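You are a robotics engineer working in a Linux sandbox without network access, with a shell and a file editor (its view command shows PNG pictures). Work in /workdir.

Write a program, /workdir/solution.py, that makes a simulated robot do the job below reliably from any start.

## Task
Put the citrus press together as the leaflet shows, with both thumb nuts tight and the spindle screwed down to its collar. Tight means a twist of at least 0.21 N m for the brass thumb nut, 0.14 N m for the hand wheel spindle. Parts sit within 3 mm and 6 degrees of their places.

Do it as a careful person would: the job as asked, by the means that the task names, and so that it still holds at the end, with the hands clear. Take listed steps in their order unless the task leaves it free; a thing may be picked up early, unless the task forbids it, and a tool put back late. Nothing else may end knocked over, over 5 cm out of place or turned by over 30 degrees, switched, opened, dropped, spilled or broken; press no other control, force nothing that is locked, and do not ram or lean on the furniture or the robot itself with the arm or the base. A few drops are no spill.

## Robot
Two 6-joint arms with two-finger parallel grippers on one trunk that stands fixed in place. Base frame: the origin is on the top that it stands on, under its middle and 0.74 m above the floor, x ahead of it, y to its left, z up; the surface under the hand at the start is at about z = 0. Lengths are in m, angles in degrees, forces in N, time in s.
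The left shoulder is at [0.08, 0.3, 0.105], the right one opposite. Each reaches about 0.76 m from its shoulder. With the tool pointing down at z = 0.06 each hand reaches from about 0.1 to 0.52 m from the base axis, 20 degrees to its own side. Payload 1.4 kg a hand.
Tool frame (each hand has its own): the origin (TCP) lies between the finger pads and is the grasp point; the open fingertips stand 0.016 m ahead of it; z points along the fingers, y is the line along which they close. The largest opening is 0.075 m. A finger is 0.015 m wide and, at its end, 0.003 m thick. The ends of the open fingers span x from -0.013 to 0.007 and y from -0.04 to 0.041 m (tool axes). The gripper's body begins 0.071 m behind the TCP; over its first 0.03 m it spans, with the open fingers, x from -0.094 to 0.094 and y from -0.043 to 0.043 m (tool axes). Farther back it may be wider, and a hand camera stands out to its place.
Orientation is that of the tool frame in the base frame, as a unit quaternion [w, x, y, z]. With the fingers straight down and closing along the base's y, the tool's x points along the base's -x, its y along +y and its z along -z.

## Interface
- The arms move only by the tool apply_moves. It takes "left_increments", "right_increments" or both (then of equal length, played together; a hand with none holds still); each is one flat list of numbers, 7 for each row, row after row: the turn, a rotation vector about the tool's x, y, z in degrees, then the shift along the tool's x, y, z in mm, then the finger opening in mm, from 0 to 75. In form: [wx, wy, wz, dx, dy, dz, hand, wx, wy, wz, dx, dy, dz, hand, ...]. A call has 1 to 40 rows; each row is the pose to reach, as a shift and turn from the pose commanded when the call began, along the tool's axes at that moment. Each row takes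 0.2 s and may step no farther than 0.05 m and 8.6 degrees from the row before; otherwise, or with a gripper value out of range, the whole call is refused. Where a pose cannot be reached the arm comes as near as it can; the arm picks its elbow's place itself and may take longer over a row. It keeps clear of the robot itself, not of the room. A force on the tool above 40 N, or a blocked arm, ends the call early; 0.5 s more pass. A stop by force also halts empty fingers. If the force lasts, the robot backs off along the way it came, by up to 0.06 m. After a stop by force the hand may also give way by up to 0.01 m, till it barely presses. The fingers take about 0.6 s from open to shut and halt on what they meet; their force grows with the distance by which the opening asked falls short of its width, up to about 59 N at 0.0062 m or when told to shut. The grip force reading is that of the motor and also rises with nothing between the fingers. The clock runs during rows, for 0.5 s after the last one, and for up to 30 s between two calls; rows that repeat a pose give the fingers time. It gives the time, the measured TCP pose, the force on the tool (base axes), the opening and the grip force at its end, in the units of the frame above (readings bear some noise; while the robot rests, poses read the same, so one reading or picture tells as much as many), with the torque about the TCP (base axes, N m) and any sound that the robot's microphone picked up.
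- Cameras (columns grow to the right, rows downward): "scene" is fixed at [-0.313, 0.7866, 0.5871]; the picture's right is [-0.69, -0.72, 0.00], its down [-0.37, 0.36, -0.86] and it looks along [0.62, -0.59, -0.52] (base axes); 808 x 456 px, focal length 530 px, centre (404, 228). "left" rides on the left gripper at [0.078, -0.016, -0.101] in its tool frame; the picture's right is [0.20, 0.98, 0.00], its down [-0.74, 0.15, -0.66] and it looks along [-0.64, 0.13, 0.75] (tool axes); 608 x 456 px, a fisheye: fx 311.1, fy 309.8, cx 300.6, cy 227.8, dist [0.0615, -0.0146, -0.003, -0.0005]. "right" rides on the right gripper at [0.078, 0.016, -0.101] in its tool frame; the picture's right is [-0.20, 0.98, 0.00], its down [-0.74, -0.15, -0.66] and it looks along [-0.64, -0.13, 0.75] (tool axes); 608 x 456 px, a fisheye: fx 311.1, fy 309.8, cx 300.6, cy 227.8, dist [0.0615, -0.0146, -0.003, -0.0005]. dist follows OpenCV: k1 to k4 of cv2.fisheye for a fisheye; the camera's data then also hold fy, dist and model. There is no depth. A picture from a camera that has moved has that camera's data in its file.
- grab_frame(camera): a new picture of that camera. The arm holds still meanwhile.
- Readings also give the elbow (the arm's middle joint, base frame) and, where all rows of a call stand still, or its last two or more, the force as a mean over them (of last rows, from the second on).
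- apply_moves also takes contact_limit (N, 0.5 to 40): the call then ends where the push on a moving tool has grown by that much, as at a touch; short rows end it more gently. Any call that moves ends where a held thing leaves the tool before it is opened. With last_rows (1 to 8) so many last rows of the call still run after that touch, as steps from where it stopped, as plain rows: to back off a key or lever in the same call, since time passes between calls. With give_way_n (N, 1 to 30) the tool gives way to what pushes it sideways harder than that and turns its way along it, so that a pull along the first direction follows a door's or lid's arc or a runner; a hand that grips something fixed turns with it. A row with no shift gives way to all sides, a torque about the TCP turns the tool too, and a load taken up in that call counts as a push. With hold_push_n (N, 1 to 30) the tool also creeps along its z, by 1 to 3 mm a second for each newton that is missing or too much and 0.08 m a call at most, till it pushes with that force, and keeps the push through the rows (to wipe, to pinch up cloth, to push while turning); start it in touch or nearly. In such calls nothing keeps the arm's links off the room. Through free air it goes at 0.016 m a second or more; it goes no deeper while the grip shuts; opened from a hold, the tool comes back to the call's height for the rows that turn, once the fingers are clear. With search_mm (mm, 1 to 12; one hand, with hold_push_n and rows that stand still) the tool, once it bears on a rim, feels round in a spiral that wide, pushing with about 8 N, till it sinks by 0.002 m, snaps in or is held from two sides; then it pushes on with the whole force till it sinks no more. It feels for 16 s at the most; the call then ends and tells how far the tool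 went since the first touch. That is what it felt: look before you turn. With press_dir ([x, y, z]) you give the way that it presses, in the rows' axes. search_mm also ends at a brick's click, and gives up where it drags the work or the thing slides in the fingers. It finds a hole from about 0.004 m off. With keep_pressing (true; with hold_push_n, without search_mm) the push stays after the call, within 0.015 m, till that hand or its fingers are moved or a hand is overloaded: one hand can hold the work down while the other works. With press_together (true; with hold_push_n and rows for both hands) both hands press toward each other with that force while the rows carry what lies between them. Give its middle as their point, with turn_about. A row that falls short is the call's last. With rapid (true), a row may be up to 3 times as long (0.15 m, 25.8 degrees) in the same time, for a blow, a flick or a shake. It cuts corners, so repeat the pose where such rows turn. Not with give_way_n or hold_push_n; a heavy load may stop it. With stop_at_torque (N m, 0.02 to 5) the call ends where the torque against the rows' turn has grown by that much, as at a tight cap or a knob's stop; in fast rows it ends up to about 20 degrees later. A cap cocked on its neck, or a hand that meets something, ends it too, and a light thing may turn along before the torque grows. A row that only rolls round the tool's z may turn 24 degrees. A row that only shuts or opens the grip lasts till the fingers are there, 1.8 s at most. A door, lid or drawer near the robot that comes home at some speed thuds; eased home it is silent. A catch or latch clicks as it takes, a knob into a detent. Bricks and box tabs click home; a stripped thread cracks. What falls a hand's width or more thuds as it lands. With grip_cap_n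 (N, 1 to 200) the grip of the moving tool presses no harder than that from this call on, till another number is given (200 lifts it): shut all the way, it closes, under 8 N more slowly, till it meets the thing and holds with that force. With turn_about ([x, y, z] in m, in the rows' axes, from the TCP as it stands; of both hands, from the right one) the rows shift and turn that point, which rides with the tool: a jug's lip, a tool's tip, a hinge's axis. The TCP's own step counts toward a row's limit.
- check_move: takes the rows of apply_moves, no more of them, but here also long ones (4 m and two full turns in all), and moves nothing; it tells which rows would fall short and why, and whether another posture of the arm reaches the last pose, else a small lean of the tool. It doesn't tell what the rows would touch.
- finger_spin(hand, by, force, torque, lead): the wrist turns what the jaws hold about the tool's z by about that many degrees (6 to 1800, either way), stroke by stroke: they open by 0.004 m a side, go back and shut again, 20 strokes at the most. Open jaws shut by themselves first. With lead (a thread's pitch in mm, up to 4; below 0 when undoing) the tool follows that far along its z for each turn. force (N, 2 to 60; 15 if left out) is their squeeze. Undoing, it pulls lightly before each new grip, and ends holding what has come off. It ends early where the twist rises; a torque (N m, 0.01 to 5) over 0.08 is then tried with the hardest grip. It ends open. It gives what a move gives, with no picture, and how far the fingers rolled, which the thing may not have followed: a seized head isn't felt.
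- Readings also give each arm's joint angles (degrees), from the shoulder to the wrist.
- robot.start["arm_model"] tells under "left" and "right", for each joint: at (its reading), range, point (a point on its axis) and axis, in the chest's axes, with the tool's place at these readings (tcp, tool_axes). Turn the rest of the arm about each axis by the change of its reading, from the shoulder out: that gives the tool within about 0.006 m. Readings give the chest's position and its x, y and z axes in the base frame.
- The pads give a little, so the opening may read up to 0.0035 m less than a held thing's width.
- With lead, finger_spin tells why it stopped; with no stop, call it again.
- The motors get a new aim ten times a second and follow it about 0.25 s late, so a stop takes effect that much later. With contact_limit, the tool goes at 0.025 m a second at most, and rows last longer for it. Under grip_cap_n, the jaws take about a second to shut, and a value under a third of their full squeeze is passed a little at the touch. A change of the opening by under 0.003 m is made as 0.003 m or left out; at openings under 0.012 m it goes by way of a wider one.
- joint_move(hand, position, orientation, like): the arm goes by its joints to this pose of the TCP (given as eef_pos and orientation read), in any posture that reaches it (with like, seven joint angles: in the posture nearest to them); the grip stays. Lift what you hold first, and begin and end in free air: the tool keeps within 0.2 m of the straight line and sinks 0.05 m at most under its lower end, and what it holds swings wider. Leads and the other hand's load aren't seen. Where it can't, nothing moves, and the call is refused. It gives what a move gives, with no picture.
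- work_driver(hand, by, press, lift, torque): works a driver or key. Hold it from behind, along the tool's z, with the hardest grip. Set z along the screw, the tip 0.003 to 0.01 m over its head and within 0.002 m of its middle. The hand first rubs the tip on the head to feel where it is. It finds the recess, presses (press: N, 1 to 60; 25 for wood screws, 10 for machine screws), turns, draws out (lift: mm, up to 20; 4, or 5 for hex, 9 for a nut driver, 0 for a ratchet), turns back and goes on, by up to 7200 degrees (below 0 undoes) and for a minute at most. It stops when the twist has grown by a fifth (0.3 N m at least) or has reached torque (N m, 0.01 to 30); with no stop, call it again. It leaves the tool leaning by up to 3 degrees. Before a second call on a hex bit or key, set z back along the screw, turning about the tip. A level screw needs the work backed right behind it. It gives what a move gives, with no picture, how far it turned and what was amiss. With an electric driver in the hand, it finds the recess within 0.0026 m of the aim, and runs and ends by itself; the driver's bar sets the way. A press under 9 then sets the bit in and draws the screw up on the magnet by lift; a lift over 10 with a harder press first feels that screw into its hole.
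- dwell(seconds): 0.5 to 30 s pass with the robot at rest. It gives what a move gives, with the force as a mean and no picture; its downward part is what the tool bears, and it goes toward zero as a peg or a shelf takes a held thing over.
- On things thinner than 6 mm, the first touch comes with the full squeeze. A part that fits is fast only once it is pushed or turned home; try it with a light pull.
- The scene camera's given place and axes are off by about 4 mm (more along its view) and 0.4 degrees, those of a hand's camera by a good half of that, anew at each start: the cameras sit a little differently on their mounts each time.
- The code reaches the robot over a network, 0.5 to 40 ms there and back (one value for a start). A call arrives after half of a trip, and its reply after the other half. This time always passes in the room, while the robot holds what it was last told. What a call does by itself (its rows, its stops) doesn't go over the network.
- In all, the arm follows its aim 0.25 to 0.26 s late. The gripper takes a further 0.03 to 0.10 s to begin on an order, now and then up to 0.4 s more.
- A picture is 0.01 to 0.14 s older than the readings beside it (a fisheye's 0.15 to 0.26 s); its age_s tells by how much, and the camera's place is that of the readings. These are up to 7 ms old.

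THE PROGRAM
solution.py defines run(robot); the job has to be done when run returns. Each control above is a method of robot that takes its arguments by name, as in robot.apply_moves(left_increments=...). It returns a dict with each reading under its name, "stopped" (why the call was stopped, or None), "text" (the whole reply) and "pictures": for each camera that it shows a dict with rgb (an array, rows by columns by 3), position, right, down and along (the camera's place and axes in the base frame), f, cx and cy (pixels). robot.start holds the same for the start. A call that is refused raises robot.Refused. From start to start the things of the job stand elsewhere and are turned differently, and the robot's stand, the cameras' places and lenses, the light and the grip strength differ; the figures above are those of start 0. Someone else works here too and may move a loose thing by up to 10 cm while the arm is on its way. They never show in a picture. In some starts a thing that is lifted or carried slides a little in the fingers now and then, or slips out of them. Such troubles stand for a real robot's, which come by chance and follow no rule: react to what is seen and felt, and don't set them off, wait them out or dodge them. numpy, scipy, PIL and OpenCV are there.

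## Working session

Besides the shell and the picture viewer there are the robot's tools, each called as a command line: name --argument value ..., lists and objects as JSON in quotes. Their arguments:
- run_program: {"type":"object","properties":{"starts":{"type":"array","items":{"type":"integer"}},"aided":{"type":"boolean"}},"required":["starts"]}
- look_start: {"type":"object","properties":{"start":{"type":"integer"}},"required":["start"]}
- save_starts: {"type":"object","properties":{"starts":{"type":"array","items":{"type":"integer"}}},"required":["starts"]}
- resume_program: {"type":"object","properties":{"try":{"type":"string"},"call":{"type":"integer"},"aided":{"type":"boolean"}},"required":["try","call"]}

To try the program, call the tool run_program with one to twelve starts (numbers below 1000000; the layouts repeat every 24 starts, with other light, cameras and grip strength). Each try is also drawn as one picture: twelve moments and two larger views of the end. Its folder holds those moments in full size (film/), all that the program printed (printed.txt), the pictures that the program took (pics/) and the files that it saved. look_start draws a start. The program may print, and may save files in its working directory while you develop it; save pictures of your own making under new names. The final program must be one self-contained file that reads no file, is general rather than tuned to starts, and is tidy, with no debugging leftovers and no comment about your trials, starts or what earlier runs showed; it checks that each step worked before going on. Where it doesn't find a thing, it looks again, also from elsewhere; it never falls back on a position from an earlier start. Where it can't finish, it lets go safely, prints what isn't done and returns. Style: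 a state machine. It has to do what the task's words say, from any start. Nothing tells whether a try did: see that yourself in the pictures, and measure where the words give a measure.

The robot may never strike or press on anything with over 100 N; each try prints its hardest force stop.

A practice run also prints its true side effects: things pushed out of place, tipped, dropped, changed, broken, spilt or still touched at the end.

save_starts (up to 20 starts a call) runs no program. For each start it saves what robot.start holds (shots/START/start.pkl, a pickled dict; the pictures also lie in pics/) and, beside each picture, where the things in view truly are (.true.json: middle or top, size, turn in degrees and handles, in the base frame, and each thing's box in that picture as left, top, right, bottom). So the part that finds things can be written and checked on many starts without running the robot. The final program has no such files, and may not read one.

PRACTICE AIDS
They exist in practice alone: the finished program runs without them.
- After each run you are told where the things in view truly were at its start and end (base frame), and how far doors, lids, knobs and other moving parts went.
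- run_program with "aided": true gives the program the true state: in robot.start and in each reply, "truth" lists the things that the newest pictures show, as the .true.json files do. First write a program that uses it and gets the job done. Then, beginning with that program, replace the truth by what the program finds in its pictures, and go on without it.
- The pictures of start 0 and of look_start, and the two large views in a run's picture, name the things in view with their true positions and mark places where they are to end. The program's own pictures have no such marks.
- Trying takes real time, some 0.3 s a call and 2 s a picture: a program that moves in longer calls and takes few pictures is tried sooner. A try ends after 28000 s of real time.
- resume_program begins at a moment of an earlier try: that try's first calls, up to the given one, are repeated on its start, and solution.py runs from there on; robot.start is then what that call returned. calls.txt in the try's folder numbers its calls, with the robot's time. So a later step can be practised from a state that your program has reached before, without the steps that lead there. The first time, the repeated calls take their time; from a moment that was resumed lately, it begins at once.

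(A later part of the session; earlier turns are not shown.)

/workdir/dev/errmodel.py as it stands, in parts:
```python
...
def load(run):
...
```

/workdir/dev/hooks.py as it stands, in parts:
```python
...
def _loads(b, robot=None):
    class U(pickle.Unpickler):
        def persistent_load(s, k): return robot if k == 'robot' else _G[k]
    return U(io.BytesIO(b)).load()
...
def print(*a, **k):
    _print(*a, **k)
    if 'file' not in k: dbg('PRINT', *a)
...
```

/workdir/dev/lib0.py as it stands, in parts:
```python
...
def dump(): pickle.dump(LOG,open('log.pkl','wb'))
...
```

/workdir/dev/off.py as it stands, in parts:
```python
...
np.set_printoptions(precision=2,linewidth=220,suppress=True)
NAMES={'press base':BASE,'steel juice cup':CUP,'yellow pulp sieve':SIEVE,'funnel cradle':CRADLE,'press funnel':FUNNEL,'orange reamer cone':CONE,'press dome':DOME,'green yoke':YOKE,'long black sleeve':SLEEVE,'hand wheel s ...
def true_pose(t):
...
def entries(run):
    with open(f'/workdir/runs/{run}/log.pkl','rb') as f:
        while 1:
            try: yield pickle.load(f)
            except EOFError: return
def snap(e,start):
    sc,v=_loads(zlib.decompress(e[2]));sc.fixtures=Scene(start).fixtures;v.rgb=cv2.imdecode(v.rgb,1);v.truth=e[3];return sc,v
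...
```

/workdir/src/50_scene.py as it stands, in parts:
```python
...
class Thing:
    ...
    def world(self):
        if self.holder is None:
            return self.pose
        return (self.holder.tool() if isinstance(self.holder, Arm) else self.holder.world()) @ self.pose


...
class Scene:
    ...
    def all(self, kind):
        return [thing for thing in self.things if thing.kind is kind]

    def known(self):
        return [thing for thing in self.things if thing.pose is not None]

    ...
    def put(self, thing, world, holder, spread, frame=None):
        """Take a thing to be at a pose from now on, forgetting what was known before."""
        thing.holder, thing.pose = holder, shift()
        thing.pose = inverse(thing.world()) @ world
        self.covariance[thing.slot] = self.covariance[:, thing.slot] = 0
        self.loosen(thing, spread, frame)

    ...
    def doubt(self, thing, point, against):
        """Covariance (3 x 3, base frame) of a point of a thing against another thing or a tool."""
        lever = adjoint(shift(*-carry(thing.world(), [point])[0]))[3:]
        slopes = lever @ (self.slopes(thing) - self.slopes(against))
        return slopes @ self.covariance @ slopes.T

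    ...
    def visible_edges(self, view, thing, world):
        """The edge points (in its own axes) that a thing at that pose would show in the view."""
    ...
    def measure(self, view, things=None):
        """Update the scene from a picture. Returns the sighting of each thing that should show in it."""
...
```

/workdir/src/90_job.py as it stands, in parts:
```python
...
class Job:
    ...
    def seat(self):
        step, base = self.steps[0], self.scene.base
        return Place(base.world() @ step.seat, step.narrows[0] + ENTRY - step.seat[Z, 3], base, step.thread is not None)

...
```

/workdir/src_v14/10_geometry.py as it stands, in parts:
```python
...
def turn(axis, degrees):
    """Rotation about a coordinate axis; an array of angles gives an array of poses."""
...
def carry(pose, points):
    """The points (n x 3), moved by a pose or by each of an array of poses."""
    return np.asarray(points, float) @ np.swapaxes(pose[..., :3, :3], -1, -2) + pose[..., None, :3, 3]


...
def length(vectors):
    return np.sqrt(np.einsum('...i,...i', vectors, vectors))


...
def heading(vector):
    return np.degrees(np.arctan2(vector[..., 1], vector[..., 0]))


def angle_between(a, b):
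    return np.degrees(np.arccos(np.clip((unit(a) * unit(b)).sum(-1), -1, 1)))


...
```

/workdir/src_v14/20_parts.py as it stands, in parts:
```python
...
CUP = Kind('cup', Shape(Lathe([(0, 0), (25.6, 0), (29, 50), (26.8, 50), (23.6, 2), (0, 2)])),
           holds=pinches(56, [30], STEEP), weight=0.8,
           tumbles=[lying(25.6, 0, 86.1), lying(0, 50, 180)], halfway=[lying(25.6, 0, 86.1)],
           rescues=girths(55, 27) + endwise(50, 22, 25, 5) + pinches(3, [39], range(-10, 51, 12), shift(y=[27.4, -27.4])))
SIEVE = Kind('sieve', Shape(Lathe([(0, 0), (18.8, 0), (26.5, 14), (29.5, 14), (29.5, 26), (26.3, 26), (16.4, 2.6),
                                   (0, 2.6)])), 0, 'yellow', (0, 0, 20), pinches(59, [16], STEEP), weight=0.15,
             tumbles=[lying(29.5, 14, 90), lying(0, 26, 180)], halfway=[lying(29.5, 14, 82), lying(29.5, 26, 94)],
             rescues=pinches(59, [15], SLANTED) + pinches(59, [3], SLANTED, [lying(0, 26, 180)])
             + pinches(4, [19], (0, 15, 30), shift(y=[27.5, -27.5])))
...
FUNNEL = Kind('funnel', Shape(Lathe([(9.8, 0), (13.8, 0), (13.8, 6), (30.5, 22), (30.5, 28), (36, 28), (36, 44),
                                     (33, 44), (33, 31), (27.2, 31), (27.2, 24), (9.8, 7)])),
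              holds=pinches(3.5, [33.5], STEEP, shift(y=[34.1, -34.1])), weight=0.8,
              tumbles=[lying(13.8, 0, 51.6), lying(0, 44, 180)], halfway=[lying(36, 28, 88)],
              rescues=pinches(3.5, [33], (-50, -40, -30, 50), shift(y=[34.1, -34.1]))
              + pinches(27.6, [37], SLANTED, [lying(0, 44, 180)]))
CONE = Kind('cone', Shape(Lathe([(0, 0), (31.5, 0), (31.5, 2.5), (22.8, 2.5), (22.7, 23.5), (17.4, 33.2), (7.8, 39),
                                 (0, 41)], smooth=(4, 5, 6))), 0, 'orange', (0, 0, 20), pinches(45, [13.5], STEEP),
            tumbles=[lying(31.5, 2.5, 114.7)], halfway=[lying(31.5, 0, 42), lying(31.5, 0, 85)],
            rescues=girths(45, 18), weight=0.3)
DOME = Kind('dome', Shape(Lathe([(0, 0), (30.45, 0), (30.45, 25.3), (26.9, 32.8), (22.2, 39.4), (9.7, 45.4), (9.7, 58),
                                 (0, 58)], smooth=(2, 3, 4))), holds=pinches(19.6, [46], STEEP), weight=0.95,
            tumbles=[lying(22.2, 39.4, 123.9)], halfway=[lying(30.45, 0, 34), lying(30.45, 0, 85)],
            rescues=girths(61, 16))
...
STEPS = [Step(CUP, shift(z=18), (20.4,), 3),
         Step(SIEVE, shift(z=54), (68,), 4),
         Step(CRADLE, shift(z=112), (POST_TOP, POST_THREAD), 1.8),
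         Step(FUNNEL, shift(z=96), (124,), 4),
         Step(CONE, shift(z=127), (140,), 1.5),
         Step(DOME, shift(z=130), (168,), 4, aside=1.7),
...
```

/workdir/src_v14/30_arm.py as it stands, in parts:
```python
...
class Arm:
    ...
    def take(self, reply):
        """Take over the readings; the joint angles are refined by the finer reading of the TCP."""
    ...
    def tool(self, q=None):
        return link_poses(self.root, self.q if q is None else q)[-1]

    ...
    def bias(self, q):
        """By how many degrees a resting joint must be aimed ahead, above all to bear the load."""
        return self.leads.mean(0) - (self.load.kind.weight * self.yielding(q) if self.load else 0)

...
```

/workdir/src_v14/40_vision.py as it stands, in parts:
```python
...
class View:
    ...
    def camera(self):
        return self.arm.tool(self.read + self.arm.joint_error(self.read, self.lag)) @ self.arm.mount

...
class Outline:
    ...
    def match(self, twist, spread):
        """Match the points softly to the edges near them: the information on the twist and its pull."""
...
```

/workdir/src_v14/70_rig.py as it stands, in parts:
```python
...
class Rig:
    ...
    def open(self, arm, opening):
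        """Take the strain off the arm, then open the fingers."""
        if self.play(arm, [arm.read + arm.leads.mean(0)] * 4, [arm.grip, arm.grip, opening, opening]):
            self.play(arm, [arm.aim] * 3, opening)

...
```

```bash
cd /workdir; cat > dev/dometab2.py <<'E'
exec(open('/workdir/dev/off.py').read())
D=pickle.load(open('/tmp/domeset.pkl','rb'))
for run,(st,L) in D.items():
    state=None;S={}
    for e in L:
        if e[0]=='state':
            state=e[2]
            if state=='release':
                j=_loads(zlib.decompress(e[3]));d=j.scene.all(DOME)[0];w=d.world();b=j.scene.base.world();a=j.errand.arm
                rel=carry(w,[(0,0,29)])[0]-b[:3,3]-[0,0,159];ty=a.tool()[:2,1];tl=angle_between(a.tool()[:3,2],-np.eye(3)[2])
        if e[0]=='view' and state in('line_up','lower','check'):
            for t in e[3] or []:
                n=t['name'].split()[-1]
                if n in('dome','funnel','cone','base','cradle'): S.setdefault(n,{}).setdefault(state=='check',[]).append((*np.round(np.array(t['centre'])*1000).astype(int)[:2],t['yaw']))
    def mv(n):
        s=S.get(n,{})
        return '%s %2d %2d y%3d'%(n[:3],*(np.array(s[True][0])-s[False][-1])) if len(s)==2 else n[:3]+'     -    '
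    B=(S['base'].get(True) or S['base'][False])[-1]
    o=np.array(S['dome'][True][0][:2])-B[:2]
    print(run[2:3]+run[9:].ljust(3),'h %.1f tilt %d'%(rel[2],tl),'ty',ty.round(1),'off',o,'%.1f'%length(o.astype(float)),'|',' | '.join(mv(n) for n in('dome','cone','funnel','cradle','base')))
E
python3 dev/dometab2.py | sort -k3,3n
```

```text
361  h 0.3 tilt 39 ty [-1.   0.3] off [-1 -1] 1.4 | dom  1  0 y  1 | con  0  0 y  0 | fun  0  0 y  0 | cra  0  0 y  0 | bas  0  0 y  0
494  h 0.6 tilt 38 ty [-0.9  0.4] off [-1 -2] 2.2 | dom  0 -2 y  0 | con  0  0 y  0 | fun  0  0 y  0 | cra  0  0 y  0 | bas  0  0 y  0
153  h 0.7 tilt 38 ty [0.5 0.8] off [-1  3] 3.2 | dom  0  3 y  0 | con -1  1 y  1 | fun -1  0 y  0 | cra  0  0 y  0 | bas  0  0 y  0
165  h 0.8 tilt 41 ty [0.1 1. ] off [0 0] 0.0 | dom  1  0 y  0 | con  0  0 y  0 | fun  1  0 y  0 | cra  0  0 y  0 | bas  0  0 y  0
489  h 0.8 tilt 40 ty [-0.3  1. ] off [-1  0] 1.0 | dom  0  0 y  0 | con  0  0 y  0 | fun  0  0 y  0 | cra  0  0 y  0 | bas  0  0 y  0
358  h 1.1 tilt 27 ty [-0.1  1. ] off [0 1] 1.0 | dom  1 -1 y -1 | con  0  0 y  0 | fun  0  0 y  0 | cra  0  0 y  0 | bas  0  0 y  0
475  h 1.1 tilt 27 ty [-0.7  0.7] off [-1 -1] 1.4 | dom -1  0 y  0 | con  0  0 y  0 | fun  0  0 y  0 | cra  0  0 y  0 | bas  0  0 y  0
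154  h 1.3 tilt 29 ty [0.2 1. ] off [-1 -1] 1.4 | dom -1 -1 y -1 | con  0  0 y  0 | fun  0  0 y  0 | cra  0  0 y  0 | bas  0  0 y  0
373  h 1.3 tilt 30 ty [0.4 0.9] off [0 0] 0.0 | dom  1 -1 y  0 | con  0  0 y  0 | fun  0  0 y  0 | cra  0  0 y  0 | bas  0  0 y  0
379  h 1.3 tilt 40 ty [-0.6  0.8] off [1 0] 1.0 | dom  2  1 y  0 | con  0  1 y  0 | fun  0  0 y  0 | cra  0  0 y  0 | bas  0  0 y  0
151  h 1.5 tilt 28 ty [-0.2  1. ] off [0 0] 0.0 | dom  1  0 y  0 | con  0  0 y  0 | fun  0  0 y  0 | cra  0  0 y  0 | bas  0  0 y  0
456  h 1.5 tilt 27 ty [0.4 0.9] off [-1  1] 1.4 | dom -1  1 y  1 | con -1  0 y  0 | fun  0  0 y  0 | cra  0  0 y  0 | bas  0  0 y  0
276  h 1.6 tilt 27 ty [0.1 1. ] off [1 1] 1.4 | dom  0 -1 y -1 | con  0  0 y  0 | fun  0  0 y  0 | cra  0  0 y  0 | bas  0  0 y  0
490  h 1.6 tilt 38 ty [-0.9  0.3] off [-2 -2] 2.8 | dom  0 -2 y  1 | con  0  0 y  0 | fun  0  0 y  0 | cra  0  0 y  0 | bas  0  0 y  0
149  h 1.7 tilt 27 ty [0.5 0.9] off [-2  0] 2.0 | dom -2  2 y  0 | con  0  0 y  0 | fun  0  0 y  0 | cra  0  0 y  0 | bas  0  0 y  0
150  h 1.8 tilt 28 ty [-0.9  0.5] off [ 1 -1] 1.4 | dom  2 -2 y -1 | con  0  0 y  0 | fun  0  0 y  0 | cra  0  0 y  0 | bas  0  0 y  0
260  h 1.8 tilt 28 ty [0.1 1. ] off [ 0 -1] 1.0 | dom  0 -1 y  0 | con  0  0 y  0 | fun  0  0 y  0 | cra  0  0 y  0 | bas  0  0 y  0
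354  h 1.8 tilt 27 ty [0.2 1. ] off [0 0] 0.0 | dom -1  1 y  0 | con -1  0 y  0 | fun  0  0 y  0 | cra  0  0 y  0 | bas  0  0 y  0
367  h 1.8 tilt 27 ty [-0.6  0.8] off [0 0] 0.0 | dom  0 -1 y  1 | con  0  0 y  0 | fun  0  0 y  0 | cra  0  0 y  0 | bas  0  0 y  0
368  h 1.8 tilt 29 ty [0.3 1. ] off [-1  0] 1.0 | dom  0 -1 y  0 | con  0  0 y  0 | fun  0  0 y  0 | cra  0  0 y  0 | bas  0  0 y  0
386  h 1.8 tilt 30 ty [0.1 1. ] off [1 0] 1.0 | dom  2  0 y  0 | con  0  0 y  0 | fun  0  0 y  0 | cra  0  0 y  0 | bas  0  0 y  0
364  h 1.9 tilt 40 ty [0.9 0.5] off [-2  0] 2.0 | dom  0 -2 y  0 | con  0  0 y  0 | fun  0  0 y  0 | cra  0  0 y  0 | bas  0  0 y  0
474  h 1.9 tilt 28 ty [-0.9  0.5] off [ 0 -1] 1.0 | dom -1 -1 y  2 | con  0 -1 y  0 | fun  0  0 y  0 | cra  0  0 y  0 | bas  0  0 y  0
491  h 1.9 tilt 37 ty [-0.3  1. ] off [-2 -1] 2.2 | dom -1 -3 y  0 | con  0  0 y  0 | fun  0  0 y  0 | cra  0  0 y  0 | bas  0  0 y  0
4100 h 2.1 tilt 27 ty [-0.2  1. ] off [-1  1] 1.4 | dom -1  0 y  0 | con  0  0 y  0 | fun  0  0 y  0 | cra  0  0 y  0 | bas  0  0 y  0
162  h 2.2 tilt 40 ty [-0.3  1. ] off [-1  2] 2.2 | dom  1  1 y  0 | con  0  0 y  0 | fun  0  0 y  0 | cra  0  0 y  0 | bas  0  0 y  0
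166  h 2.2 tilt 41 ty [-0.9  0.3] off [-1 -2] 2.2 | dom  1 -1 y  0 | con  0  0 y  0 | fun  0  0 y  0 | cra  0  0 y  0 | bas  0  0 y  0
155  h 2.3 tilt 41 ty [-0.6  0.8] off [1 0] 1.0 | dom  2  0 y  0 | con  0  0 y  0 | fun  0  0 y  0 | cra  0  0 y  0 | bas  0  0 y  0
257  h 2.4 tilt 27 ty [0.6 0.8] off [-2 -1] 2.2 | dom -2  0 y -2 | con -3 -1 y -1 | fun -1 -1 y  0 | cra  1  1 y  0 | bas  0  0 y  0
4107 h 2.6 tilt 29 ty [0.7 0.7] off [-1  3] 3.2 | dom  0  2 y  0 | con  0  0 y  0 | fun  0  0 y  0 | cra  0  0 y  0 | bas  0  0 y  0
148  h 2.7 tilt 40 ty [-0.4  0.9] off [-2 -1] 2.2 | dom -1  0 y  0 | con -1  0 y -1 | fun  0  0 y  0 | cra  0  0 y  0 | bas  0  0 y  0
269  h 2.8 tilt 41 ty [-0.3  1. ] off [0 0] 0.0 | dom  2  0 y  0 | con  0  0 y  0 | fun  0  0 y  0 | cra  0  0 y  0 | bas  0  0 y  0
377  h 2.8 tilt 37 ty [0.6 0.8] off [-1  1] 1.4 | dom  0  0 y  0 | con -1  0 y  0 | fun -1  1 y  0 | cra  0  1 y  0 | bas  0  0 y  0
472  h 2.8 tilt 37 ty [-1.   0.2] off [ 0 -3] 3.0 | dom  0 -2 y  0 | con  0  0 y  0 | fun  0 -1 y  0 | cra  0  0 y  0 | bas  0  0 y  0
484  h 2.8 tilt 40 ty [0.2 1. ] off [-1  1] 1.4 | dom  0  1 y  0 | con  0  0 y  0 | fun  0  0 y  0 | cra  0  0 y  0 | bas  0  0 y  0
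264  h 2.9 tilt 40 ty [0.7 0.7] off [-1 -3] 3.2 | dom -1 -3 y -1 | con  0 -3 y  1 | fun -1 -4 y -2 | cra -2 -1 y  1 | bas  0  0 y  0
4101 h 3.1 tilt 40 ty [0.6 0.8] off [-2  1] 2.2 | dom -2 -1 y  0 | con  0  0 y  0 | fun  0  0 y  0 | cra  0  0 y  0 | bas  0  0 y  0
183  h 3.3 tilt 29 ty [0.6 0.8] off [0 1] 1.0 | dom  2  1 y  1 | con  0  0 y  0 | fun  0  0 y  0 | cra  0  0 y  0 | bas  0  0 y  0
```

```bash
cd /workdir; cat > dev/domeviews.py <<'E'
"""all logged views that show the seated dome"""
exec(open('/workdir/dev/off.py').read())
import os,re
out=[]
for run in sorted(os.listdir('runs')):
    if not re.match('02[134]',run) and run not in('022_start57','022_start60','022_start64','022_start69','022_start76'): continue
    st=None;state=None;n=0;TD=[];TB=[];mine=[]
    for e in entries(run):
        if e[0]=='start': st=e[1]
        if e[0]=='state': state=e[2]
        if e[0]=='view':
            for t in e[3] or []:
                if t['name']=='press base': TB.append(np.array(t['centre'])*1000)
            t=[t for t in e[3] or [] if t['name']=='press dome' and abs(t['centre'][2]-.159)<.0011]
            if not t or state=='lower' and not mine or n>14: continue
            sc,v=snap(e,st);d=sc.all(DOME)[0]
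            if d.holder is not sc.base: continue
            if len(sc.visible_edges(v,d,d.world())[0])<35: continue
            n+=1;mine.append((run,e,state,np.array(t[0]['centre'])*1000-TB[-1]))
    out+=[(m[0],{k:v for k,v in st.items() if k!='truth'} if i==0 else None,*m[1:]) for i,m in enumerate(mine)]
pickle.dump(out,open('/tmp/domeviews.pkl','wb'));print(len(out))
E
time python3 dev/domeviews.py; cat > dev/domeeval.py <<'E'
exec(open('/workdir/dev/off.py').read())
D=pickle.load(open('/tmp/domeviews.pkl','rb'));R=[]
for run,s,e,state,T in D:
    if s: st=s;first=True
    sc,v=snap(e,st);d=sc.all(DOME)[0];others=[t for t in sc.known() if t is not d]
    sc.put(d,sc.base.world()@STEPS[5].seat,sc.base,[.3,.3,0,2.5,2.5,.3])
    sc.measure(v,others);r=sc.measure(v,[d]).get(d)
    if not r: continue
    b=sc.base.world();cam=v.camera()[:3,3]-b[:3,3]-[0,0,159];F=turn(Z,-heading(cam))[:2,:2]
    est=(carry(d.world(),[(0,0,29)])[0]-b[:3,3])[:2];sd=np.sqrt(np.diag(F@sc.doubt(d,(0,0,29),sc.base)[:2,:2]@F.T))
    R.append((first,state=='check' and first,length(cam),np.degrees(np.arcsin(cam[2]/length(cam))),r.agreement,r.count,*(F@(est-T[:2])),*sd,length(T[:2]),length(est),int(run[2]+run[9:])));first=False
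R=np.array(R,float);np.save('/tmp/R.npy',R)
def rep(n,m): x=R[m];print(n.ljust(22),len(x),'bias',x[:,6:8].mean(0),'sd',x[:,6:8].std(0),'told',x[:,8:10].mean(0),'max',np.abs(x[:,6:8]).max(0))
ok=R[:,4]>.3
rep('check',(R[:,1]>0)&ok)
for a,b in((0,170),(170,220),(220,300),(300,900)):
    for c,d_ in((-30,25),(25,40),(40,90)):
        m=ok&(R[:,2]>=a)&(R[:,2]<b)&(R[:,3]>=c)&(R[:,3]<d_)
        if m.sum()>3: rep(f'd{a}-{b} el{c}-{d_}',m)
for a,b in((0,.3),(.3,.4),(.4,.5),(.5,.6),(.6,1)): rep(f'agree {a}-{b}',(R[:,4]>=a)&(R[:,4]<b))
print(R[R[:,1]>0][:,2:].round(1))
E
time python3 dev/domeeval.py
```

```text
547
check                  38 bias [0.26 0.11] sd [0.57 0.54] told [0.39 0.12] max [1.25 1.23]
d0-170 el-30-25        11 bias [ 2.08 -0.12] sd [0.98 0.24] told [0.76 0.18] max [3.72 0.59]
d0-170 el25-40         67 bias [1.03 0.24] sd [1.49 0.62] told [0.57 0.17] max [4.09 2.33]
d0-170 el40-90         37 bias [ 0.39 -0.01] sd [0.84 0.57] told [0.41 0.17] max [1.91 1.21]
d170-220 el-30-25      9 bias [ 0.21 -0.28] sd [2.17 0.47] told [1.12 0.19] max [4.19 0.99]
d170-220 el25-40       35 bias [ 0.48 -0.06] sd [0.87 0.66] told [0.6  0.17] max [2.52 3.03]
d170-220 el40-90       114 bias [ 0.07 -0.02] sd [0.67 0.59] told [0.41 0.16] max [1.95 1.35]
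d220-300 el-30-25      32 bias [-0.17  0.17] sd [1.37 0.34] told [1.18 0.23] max [4.16 0.83]
d220-300 el25-40       148 bias [0.55 0.25] sd [1.03 0.66] told [0.69 0.21] max [5.3  3.56]
d220-300 el40-90       45 bias [ 0.1  -0.07] sd [0.66 0.45] told [0.47 0.19] max [1.89 1.04]
d300-900 el-30-25      26 bias [ 1.12 -0.09] sd [2.3  0.35] told [1.19 0.3 ] max [11.6   0.67]
d300-900 el25-40       20 bias [ 0.49 -0.33] sd [0.73 0.51] told [0.83 0.27] max [1.73 1.14]
agree 0-0.3            1 bias [-0.41  2.16] sd [0. 0.] told [2.5 2.5] max [0.41 2.16]
agree 0.3-0.4          55 bias [1.06 0.2 ] sd [1.38 0.84] told [0.74 0.22] max [4.32 3.56]
agree 0.4-0.5          182 bias [0.51 0.08] sd [1.46 0.6 ] told [0.62 0.19] max [11.6   3.03]
agree 0.5-0.6          244 bias [0.29 0.02] sd [0.96 0.52] told [0.61 0.18] max [5.3  2.33]
agree 0.6-1            65 bias [0.43 0.12] sd [0.84 0.64] told [0.7 0.2] max [2.5  2.03]
[[ 157.    35.6    0.5  127.    -0.1    0.1    0.4    0.1    2.2    2.2  148. ]
 [ 167.3   45.3    0.5   92.     0.7    0.4    0.4    0.1    2.     2.8  149. ]
 [ 168.8   43.2    0.5  127.     1.    -0.6    0.4    0.1    1.4    1.4  150. ]
 [ 164.3   44.9    0.6  133.     0.    -0.2    0.3    0.1    0.     0.2  151. ]
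 [ 160.8   36.7    0.5   91.    -0.2    1.1    0.4    0.1    3.2    2.3  153. ]
 [ 170.4   43.     0.6  124.     0.8   -0.6    0.4    0.1    1.4    1.8  154. ]
 [ 161.9   34.5    0.6  127.     1.1   -0.1    0.4    0.1    1.     0.5  155. ]
 [ 161.8   33.3    0.6  126.     0.2    1.     0.4    0.1    2.2    1.2  162. ]
 [ 152.3   33.8    0.6  135.     0.3   -0.1    0.4    0.1    0.     0.3  165. ]
 [ 163.2   33.4    0.5  121.     0.4    0.1    0.5    0.1    2.2    2.6  166. ]
 [ 170.9   42.9    0.4  129.    -0.4    0.5    0.4    0.1    1.     0.4  183. ]
 [ 169.1   44.6    0.7  124.     0.9   -0.6    0.3    0.1    2.2    2.5  257. ]
 [ 174.    40.4    0.5  101.    -0.2   -0.1    0.4    0.1    1.     0.9  260. ]
 [ 162.8   35.3    0.4  124.    -0.6   -0.6    0.4    0.1    3.2    2.9  264. ]
 [ 158.2   35.8    0.6  128.     0.3   -0.2    0.4    0.1    0.     0.4  269. ]
 [ 165.5   46.3    0.5  129.     0.7    0.9    0.3    0.1    1.4    0.4  276. ]
 [ 172.    45.2    0.7  126.     0.7   -0.3    0.3    0.1    0.     0.8  354. ]
 [ 167.3   45.2    0.6  127.     0.2    0.9    0.3    0.1    1.     0.2  358. ]
 [ 162.7   37.     0.5  125.     0.5    0.5    0.4    0.1    1.4    1.8  361. ]
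 [ 161.1   34.2    0.4  123.    -0.4   -0.8    0.4    0.1    2.     1.1  364. ]
 [ 167.5   45.3    0.5  129.    -0.1   -0.6    0.3    0.1    0.     0.6  367. ]
 [ 167.5   41.8    0.5  125.    -0.4    0.1    0.4    0.1    1.     0.7  368. ]
 [ 164.1   42.9    0.6   97.    -1.2    0.1    0.4    0.1    0.     1.2  373. ]
 [ 160.1   37.1    0.7   89.     0.4    0.9    0.5    0.1    1.4    1.8  377. ]
 [ 159.9   35.4    0.6  128.     0.9    0.3    0.4    0.1    1.     0.8  379. ]
 [ 167.2   43.1    0.5  132.     0.7   -0.     0.3    0.1    1.     0.3  386. ]
 [ 166.9   45.     0.5  124.     1.2    0.8    0.3    0.1    1.4    2.  4100. ]
 [ 158.9   35.6    0.6   91.     0.8    1.2    0.4    0.1    2.2    3.3 4101. ]
 [ 162.    43.3    0.5  119.    -0.2    0.3    0.4    0.1    3.2    2.8 4107. ]
 [ 164.5   45.5    0.5  129.     0.1   -0.2    0.3    0.1    1.4    1.6  456. ]
 [ 163.9   38.1    0.5  103.     0.8   -0.1    0.4    0.1    3.     3.8  472. ]
 [ 168.6   44.5    0.5  127.     0.8   -0.4    0.3    0.1    1.     1.6  474. ]
 [ 167.    44.8    0.6  127.     0.    -0.3    0.3    0.1    1.4    1.4  475. ]
 [ 158.3   34.1    0.5   71.    -1.    -0.1    0.5    0.1    1.4    1.1  484. ]
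 [ 158.5   34.7    0.6  126.     0.9   -0.1    0.4    0.1    1.     1.9  489. ]
 [ 162.9   36.4    0.5  124.     0.     0.7    0.4    0.1    2.8    2.7  490. ]
 [ 161.1   38.1    0.7   79.     0.5   -0.4    0.5    0.1    2.2    2.7  491. ]
 [ 157.4   37.7    0.5  127.    -0.3    0.4    0.4    0.1    2.2    2.   494. ]]
real	1m11.545s
user	1m7.666s
sys	0m3.029s

real	2m50.967s
user	2m49.113s
sys	0m0.526s
```

```bash
cd /workdir; cat > dev/looseeval.py <<'E'
exec(open('/workdir/dev/off.py').read())
import os,re,collections
TN={CUP:'steel juice cup',SIEVE:'yellow pulp sieve',FUNNEL:'press funnel',CONE:'orange reamer cone',DOME:'press dome'}
R=collections.defaultdict(list)
for run in sorted(os.listdir('runs')):
    if not re.match(sys.argv[1],run): continue
    state=None;V=[];base=None;step=None
    for e in entries(run):
        if e[0]=='start': st=e[1]
        if e[0]=='view':
            for t in e[3] or []:
                if t['name']=='press base': base=np.array(t['centre'])*1000
            if state=='check' and step and len(V)<n: V.append(e)
        if e[0]=='state':
            if V and len(V)==n:
                sc,v=snap(V[-1],st);vs=[snap(x,st)[1] for x in V[:-1]]+[v]
                for x in vs: x.arm=sc.arms[x.arm.side<0]
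                k=step.kind;d=sc.all(k)[0];T=[t for x in V for t in x[3] or [] if t['name']==TN[k]]
                if T and abs(T[-1]['centre'][2]*1000-step.seat[2,3]-k.shape.middle[2])<2:
                    T=(np.array(T[-1]['centre'])*1000-base)[:2]
                    sc.put(d,sc.base.world()@step.seat,sc.base,[.3,.3,0,2.5,2.5,.3]);ag=[]
                    for x in vs[::-1]:
                        r=sc.measure(x,[t for t in sc.known() if t is not d]+[d]).get(d);ag.append(r.agreement if r else 0)
                    b=sc.base.world();cam=v.camera()[:3,3]-d.world()[:3,3];F=turn(Z,-heading(cam))[:2,:2]
                    est=(carry(d.world(),[k.shape.middle])[0]-b[:3,3])[:2];sd=np.sqrt(np.linalg.eigvalsh(sc.doubt(d,k.shape.middle,sc.base)[:2,:2]).max())
                    R[k.name].append((*(F@(est-T)),sd,max(ag),length(T),length(est),int(run[2]+run[9:])))
            V=[];state=e[2]
            if state=='check':
                j=_loads(zlib.decompress(e[3]));step=STEPS[len(STEPS)-len(j.steps)];n=1+j.errand.watched
                if not step.loose or not j.errand.arm: step=None
            if state=='choose' and len(_loads(zlib.decompress(e[3])).steps)<7: break
for k,x in R.items():
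    x=np.array(x);print(k,len(x),'bias',x[:,:2].mean(0),'sd',x[:,:2].std(0),'told',x[:,2].mean().round(2),x[:,2].max().round(2),'agree min',x[:,3].min().round(2));print(x[(x[:,4]>2.1)|(x[:,5]>1.8)].round(1))
E
(python3 dev/looseeval.py '02[12]' > /tmp/l1.txt 2>&1 &) ; time python3 dev/looseeval.py '02[34]' > /tmp/l2.txt 2>&1; sleep 5; cat /tmp/l1.txt /tmp/l2.txt
```

```text
cup 21 bias [0.01 0.08] sd [0.6  0.39] told 0.28 0.68 agree min 0.53
[[ -0.1   0.6   0.1   0.6   2.2   1.8 149. ]
 [ -1.4  -0.3   0.6   0.5   1.    2.4 263. ]]
sieve 21 bias [ 0.03 -0.  ] sd [0.47 0.35] told 0.18 0.35 agree min 0.66
[[ -0.5  -0.6   0.2   0.8   2.    1.8 148. ]
 [ -1.   -0.3   0.2   0.8   2.2   2.  261. ]]
funnel 19 bias [0.26 0.08] sd [0.4  0.49] told 0.37 0.48 agree min 0.38
[[  1.2   0.5   0.4   0.5   1.4   2.2 153. ]
 [  0.6   1.1   0.3   0.5   2.2   1.  276. ]]
cone 18 bias [0.55 0.1 ] sd [0.82 0.52] told 0.33 2.5 agree min 0.28
[[  0.2  -0.6   0.2   0.6   1.4   1.9 150. ]
 [  2.7   0.3   0.2   0.3   1.4   2.3 153. ]
 [  2.5  -0.7   0.2   0.5   1.    2.  166. ]
 [  0.3   0.9   0.2   0.5   2.2   1.4 258. ]]
dome 16 bias [0.31 0.07] sd [0.51 0.55] told 0.39 0.47 agree min 0.37
[[ -0.1   0.1   0.4   0.5   2.2   2.2 148. ]
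 [  0.7   0.4   0.4   0.5   2.    2.8 149. ]
 [  0.1   1.    0.4   0.5   3.2   2.6 153. ]
 [  0.2   1.    0.4   0.6   2.2   1.3 162. ]
 [  0.5   0.1   0.5   0.5   2.2   2.7 166. ]
 [  0.9  -0.6   0.3   0.7   2.2   2.5 257. ]
 [ -0.7  -0.6   0.4   0.4   3.2   3.  264. ]]
cup 22 bias [ 0.04 -0.03] sd [0.77 0.44] told 0.31 0.68 agree min 0.52
[[  0.3   0.7   0.6   0.6   2.2   2.6 373. ]
 [  2.5  -1.2   0.5   0.6   1.    1.8 377. ]
 [ -0.2  -0.1   0.6   0.5   2.    2.2 386. ]
 [  0.4  -0.3   0.2   0.6   2.2   1.8 484. ]]
sieve 22 bias [-0.02 -0.04] sd [0.4  0.28] told 0.22 0.45 agree min 0.7
[]
funnel 22 bias [ 0.16 -0.04] sd [0.33 0.38] told 0.36 0.42 agree min 0.42
[[   0.1    0.8    0.4    0.5    1.     1.8 4101. ]
 [   0.1   -0.1    0.4    0.5    2.     2.   472. ]]
cone 22 bias [0.82 0.09] sd [1.2  0.74] told 0.4 1.86 agree min 0.31
[[   0.7   -0.6    0.4    0.3    1.     1.8  358. ]
 [   1.    -0.1    0.4    0.3    1.4    2.   361. ]
 [   2.5    1.5    1.1    0.6    0.     2.9  367. ]
 [   2.9   -0.     0.3    0.3    1.     2.1  379. ]
 [   0.2    0.8    0.2    0.5    2.2    1.4 4101. ]
 [   2.2   -0.3    0.3    0.4    0.     2.3 4107. ]
 [   2.7   -0.     0.2    0.3    1.     1.8  475. ]
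 [  -2.2    1.9    1.3    0.6    0.     2.9  484. ]
 [   1.8    0.4    0.2    0.4    0.     1.9  489. ]
 [   0.3   -0.5    0.2    0.4    2.2    2.2  490. ]
 [  -1.6   -1.7    1.9    0.6    1.     2.1  494. ]]
dome 23 bias [0.17 0.08] sd [0.61 0.57] told 0.39 0.49 agree min 0.42
[[   0.5    0.5    0.4    0.5    1.4    1.8  361. ]
 [   1.2    0.8    0.3    0.5    1.4    1.9 4100. ]
 [   0.8    1.2    0.4    0.6    2.2    3.3 4101. ]
 [  -0.3    0.3    0.3    0.5    3.2    2.7 4107. ]
 [  -0.2   -0.3    0.5    0.4    3.     2.7  472. ]
 [   0.6   -0.7    0.5    0.5    1.     1.8  472. ]
 [   1.    -0.1    0.4    0.6    1.     1.9  489. ]
 [   0.     0.7    0.4    0.5    2.8    2.7  490. ]
 [  -0.4   -0.7    0.5    0.6    2.2    1.7  491. ]
 [  -0.3    0.4    0.4    0.5    2.2    2.   494. ]]
real	0m43.165s
user	0m40.724s
sys	0m1.116s
```

```bash
cd /workdir; cat > dev/domeopen.py <<'E'
exec(open('/workdir/dev/off.py').read())
D=pickle.load(open('/tmp/domeset.pkl','rb'));R=[]
for run,(st,L) in D.items():
    i=[i for i,e in enumerate(L) if e[0]=='state' and e[2]=='release'][0]
    j=_loads(zlib.decompress(L[i][3]));a=j.errand.arm;d=j.errand.thing;b=j.scene.base.world()
    cam=(a.tool()@a.mount)[:3,3];F=turn(Z,-heading(cam-b[:3,3]))[:3,:3];P=d.pose.copy();tl=angle_between(a.tool()[:3,2],-np.eye(3)[2])
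    w0=carry(a.tool()@P,[(0,0,0)])[0];r0=a.read.copy();lag=a.aim-a.read;bias=a.bias(a.q)-a.leads.mean(0);lm=a.leads.mean(0)
    e=[e for e in L[i:] if e[0]=='call'][0];a.take(e[4]);a.aim=r0+lm;w1=carry(a.tool()@P,[(0,0,0)])[0]
    R.append((tl,*(F@(w1-w0)),*(a.read-r0)[1:4],*bias[1:4],*(lag-lm-bias)[1:4],*lm[1:4]))
R=np.array(R);np.set_printoptions(precision=2)
for m in(R[:,0]<34,R[:,0]>34): print(m.sum(),'move',R[m,1:4].mean(0),R[m,1:4].std(0),'joints',R[m,4:7].mean(0),'load bias',R[m,7:10].mean(0),'strain',R[m,10:13].mean(0),R[m,10:13].std(0),'leads',R[m,13:].mean(0))
E
python3 dev/domeopen.py; grep -n "drawback" src/60_planner.py; sed -n '/def options/,/def stopover/p' src/60_planner.py
```

```text
19 move [ 0.26  0.02 -0.1 ] [0.42 0.41 0.26] joints [0.02 0.02 0.06] load bias [-0.21 -0.22 -0.41] strain [-0.03  0.04 -0.02] [0.08 0.13 0.1 ] leads [-0.08 -0.11  0.08]
19 move [ 0.87 -0.11 -0.42] [0.57 0.8  0.62] joints [0.01 0.04 0.17] load bias [-0.28 -0.24 -0.61] strain [-0.01  0.01  0.01] [0.08 0.16 0.12] leads [-0.14 -0.11  0.07]
298:                    worth = min(start[1].max(), ease.max()) + 0.3 * ease.max() - hold.drawback
379:                choices.append((spans.max() - 12 * hold.drawback, arm, hold, tools, spans))
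    def options(self, arm, thing, world, rise, holds):
        """For each hold the tool poses (by the part's turns) that have the part at `world`, and their ease."""
        tools = world @ thing.kind.turns() @ np.array([hold.tool for hold in holds])[:, None]
        ease = np.full(tools.shape[:2], -1.0)
        for width in {hold.width for hold in holds}:
            some = [hold.width == width for hold in holds]
            ease[some] = self.ease(arm, tools[some].reshape(-1, 4, 4), rise, gape(width), thing).reshape(sum(some), -1)
            if thing.kind.tumbles and world[Z, Z] < 0.99 and (barred := (ease > 0) & np.c_[some]).any():
                barred[barred] = overhangs(thing.kind.shape, world, tools[barred], min(width + 20, OPEN))
                ease[barred] = -1 if np.allclose(world, thing.world()) else 3  # once let go, it may settle otherwise
        slant = np.degrees(np.arcsin(np.abs(tools[..., Z, Y])))
        return tools, np.where(ease > 0, ease - slant / 2, ease)

    def swings(self, arm, thing, seat, rise, holds):
        """As `options`, but with how many degrees the hand can swing the part clockwise from each pose."""
        holds = [Hold(hold.tool, hold.width + SWING_ROOM, 0) for hold in holds]
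        tools, ease = self.options(arm, thing, seat, rise, holds)
        free = (ease > 0) & (self.options(arm, thing, shift(z=6) @ seat, 0, holds)[1] > 21)
        free &= np.abs(arm.solve(tools)[..., 4]) < STEADY_WRIST
        runs = np.cumprod([np.roll(free, steps, 1) for steps in range(22)], 0).sum(0)
        return tools, 7.5 * (runs - 1)

    def placings(self, arm, thing, goal, holds):
        """The options at a goal; on a thread, the easier the farther the hand can swing."""
        if not goal.threaded:
            return self.options(arm, thing, goal.world, goal.rise, holds)
        tools, spans = self.swings(arm, thing, goal.world, goal.rise, holds)
        ease = 14 + np.minimum(spans, 100) / 7 + spans / 200 - cramp(arm, arm.solve(shift(z=goal.rise) @ tools))
        return tools, np.where(spans > 20, np.maximum(ease, 1), -1)

    def accesses(self, arm, thing, hold, tools, ease, rise):
        """Those of the tool poses for a hold that have a lane, the easiest first: each index with its lane."""
        for index in np.argsort(-ease)[:6]:
            if ease[index] > 0:
                lane = self.lane(arm, shift(z=rise) @ tools[index], gape(hold.width), thing, hold.tool)
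                if lane is not None:
                    yield index, lane

    def takings(self, thing, start):
        """The ways to take a thing from a place: each arm and hold with its options."""
        holds = thing.holds
        return [(arm, hold, (tools, ease, start.rise)) for arm in self.scene.arms
                for hold, tools, ease in zip(holds, *self.options(arm, thing, start.world, start.rise, holds)) if ease.max() > 0]

    def transfer(self, thing, takings, goal):
        """The best of some takings that gets a thing to a goal: its worth, arm and hold; or None."""
        choices = []
        for arm in {arm for arm, *_ in takings}:
            holds, starts = zip(*[(hold, start) for owner, hold, start in takings if owner is arm])
            for hold, start, tools, ease in zip(holds, starts, *self.placings(arm, thing, goal, holds)):
                if ease.max() > 0:
                    worth = min(start[1].max(), ease.max()) + 0.3 * ease.max() - hold.drawback
                    choices.append((worth, arm, hold, start, (tools, ease, goal.rise)))
        for worth, arm, hold, *ends in sorted(choices, key=lambda choice: -choice[0])[:10]:
            if all(any(self.accesses(arm, thing, hold, *end)) for end in ends):
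                return worth, arm, hold
        return None

    def room_for(self, thing, points):
        """The gap that a thing would have to all others, for each of some sets of its points."""
        solids = self.scene.fixtures + [(other.kind.shape, other.world()) for other in self.scene.known() if other is not thing]
        gaps = np.min([shape.gap(carry(inverse(pose), points.reshape(-1, 3))) for shape, pose in solids], 0)
        return gaps.reshape(len(points), -1).min(1)

    def spots(self, thing):
        """Free places where a thing can be set down: as it normally rests or, if it has fallen over, halfway there."""
        kind, (board,), count = thing.kind, self.scene.all(BOARD), 250
        rests = np.array([kind.rests[0], *(kind.halfway if thing.world()[Z, Z] < 0.7 else ())])
        spots = shift(RANDOM.uniform(100, 520, count), RANDOM.uniform(-400, 400, count)) @ turn(Z, RANDOM.uniform(0, 360, count))
        spots = spots @ rests[RANDOM.integers(len(rests), size=count)]
        spots = list(spots[self.room_for(thing, carry(spots, load_balls(thing, shift())[:, :3])) > 22])
        if kind in PERCHES and board.pose is not None:
            spots[60:60] = board.world() @ PERCHES[kind] @ turn(Z, np.arange(25, 160, 13) if kind.period else [0])
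        return map(Place, spots)

    def stopover(self, thing, takings, goal, least):
```

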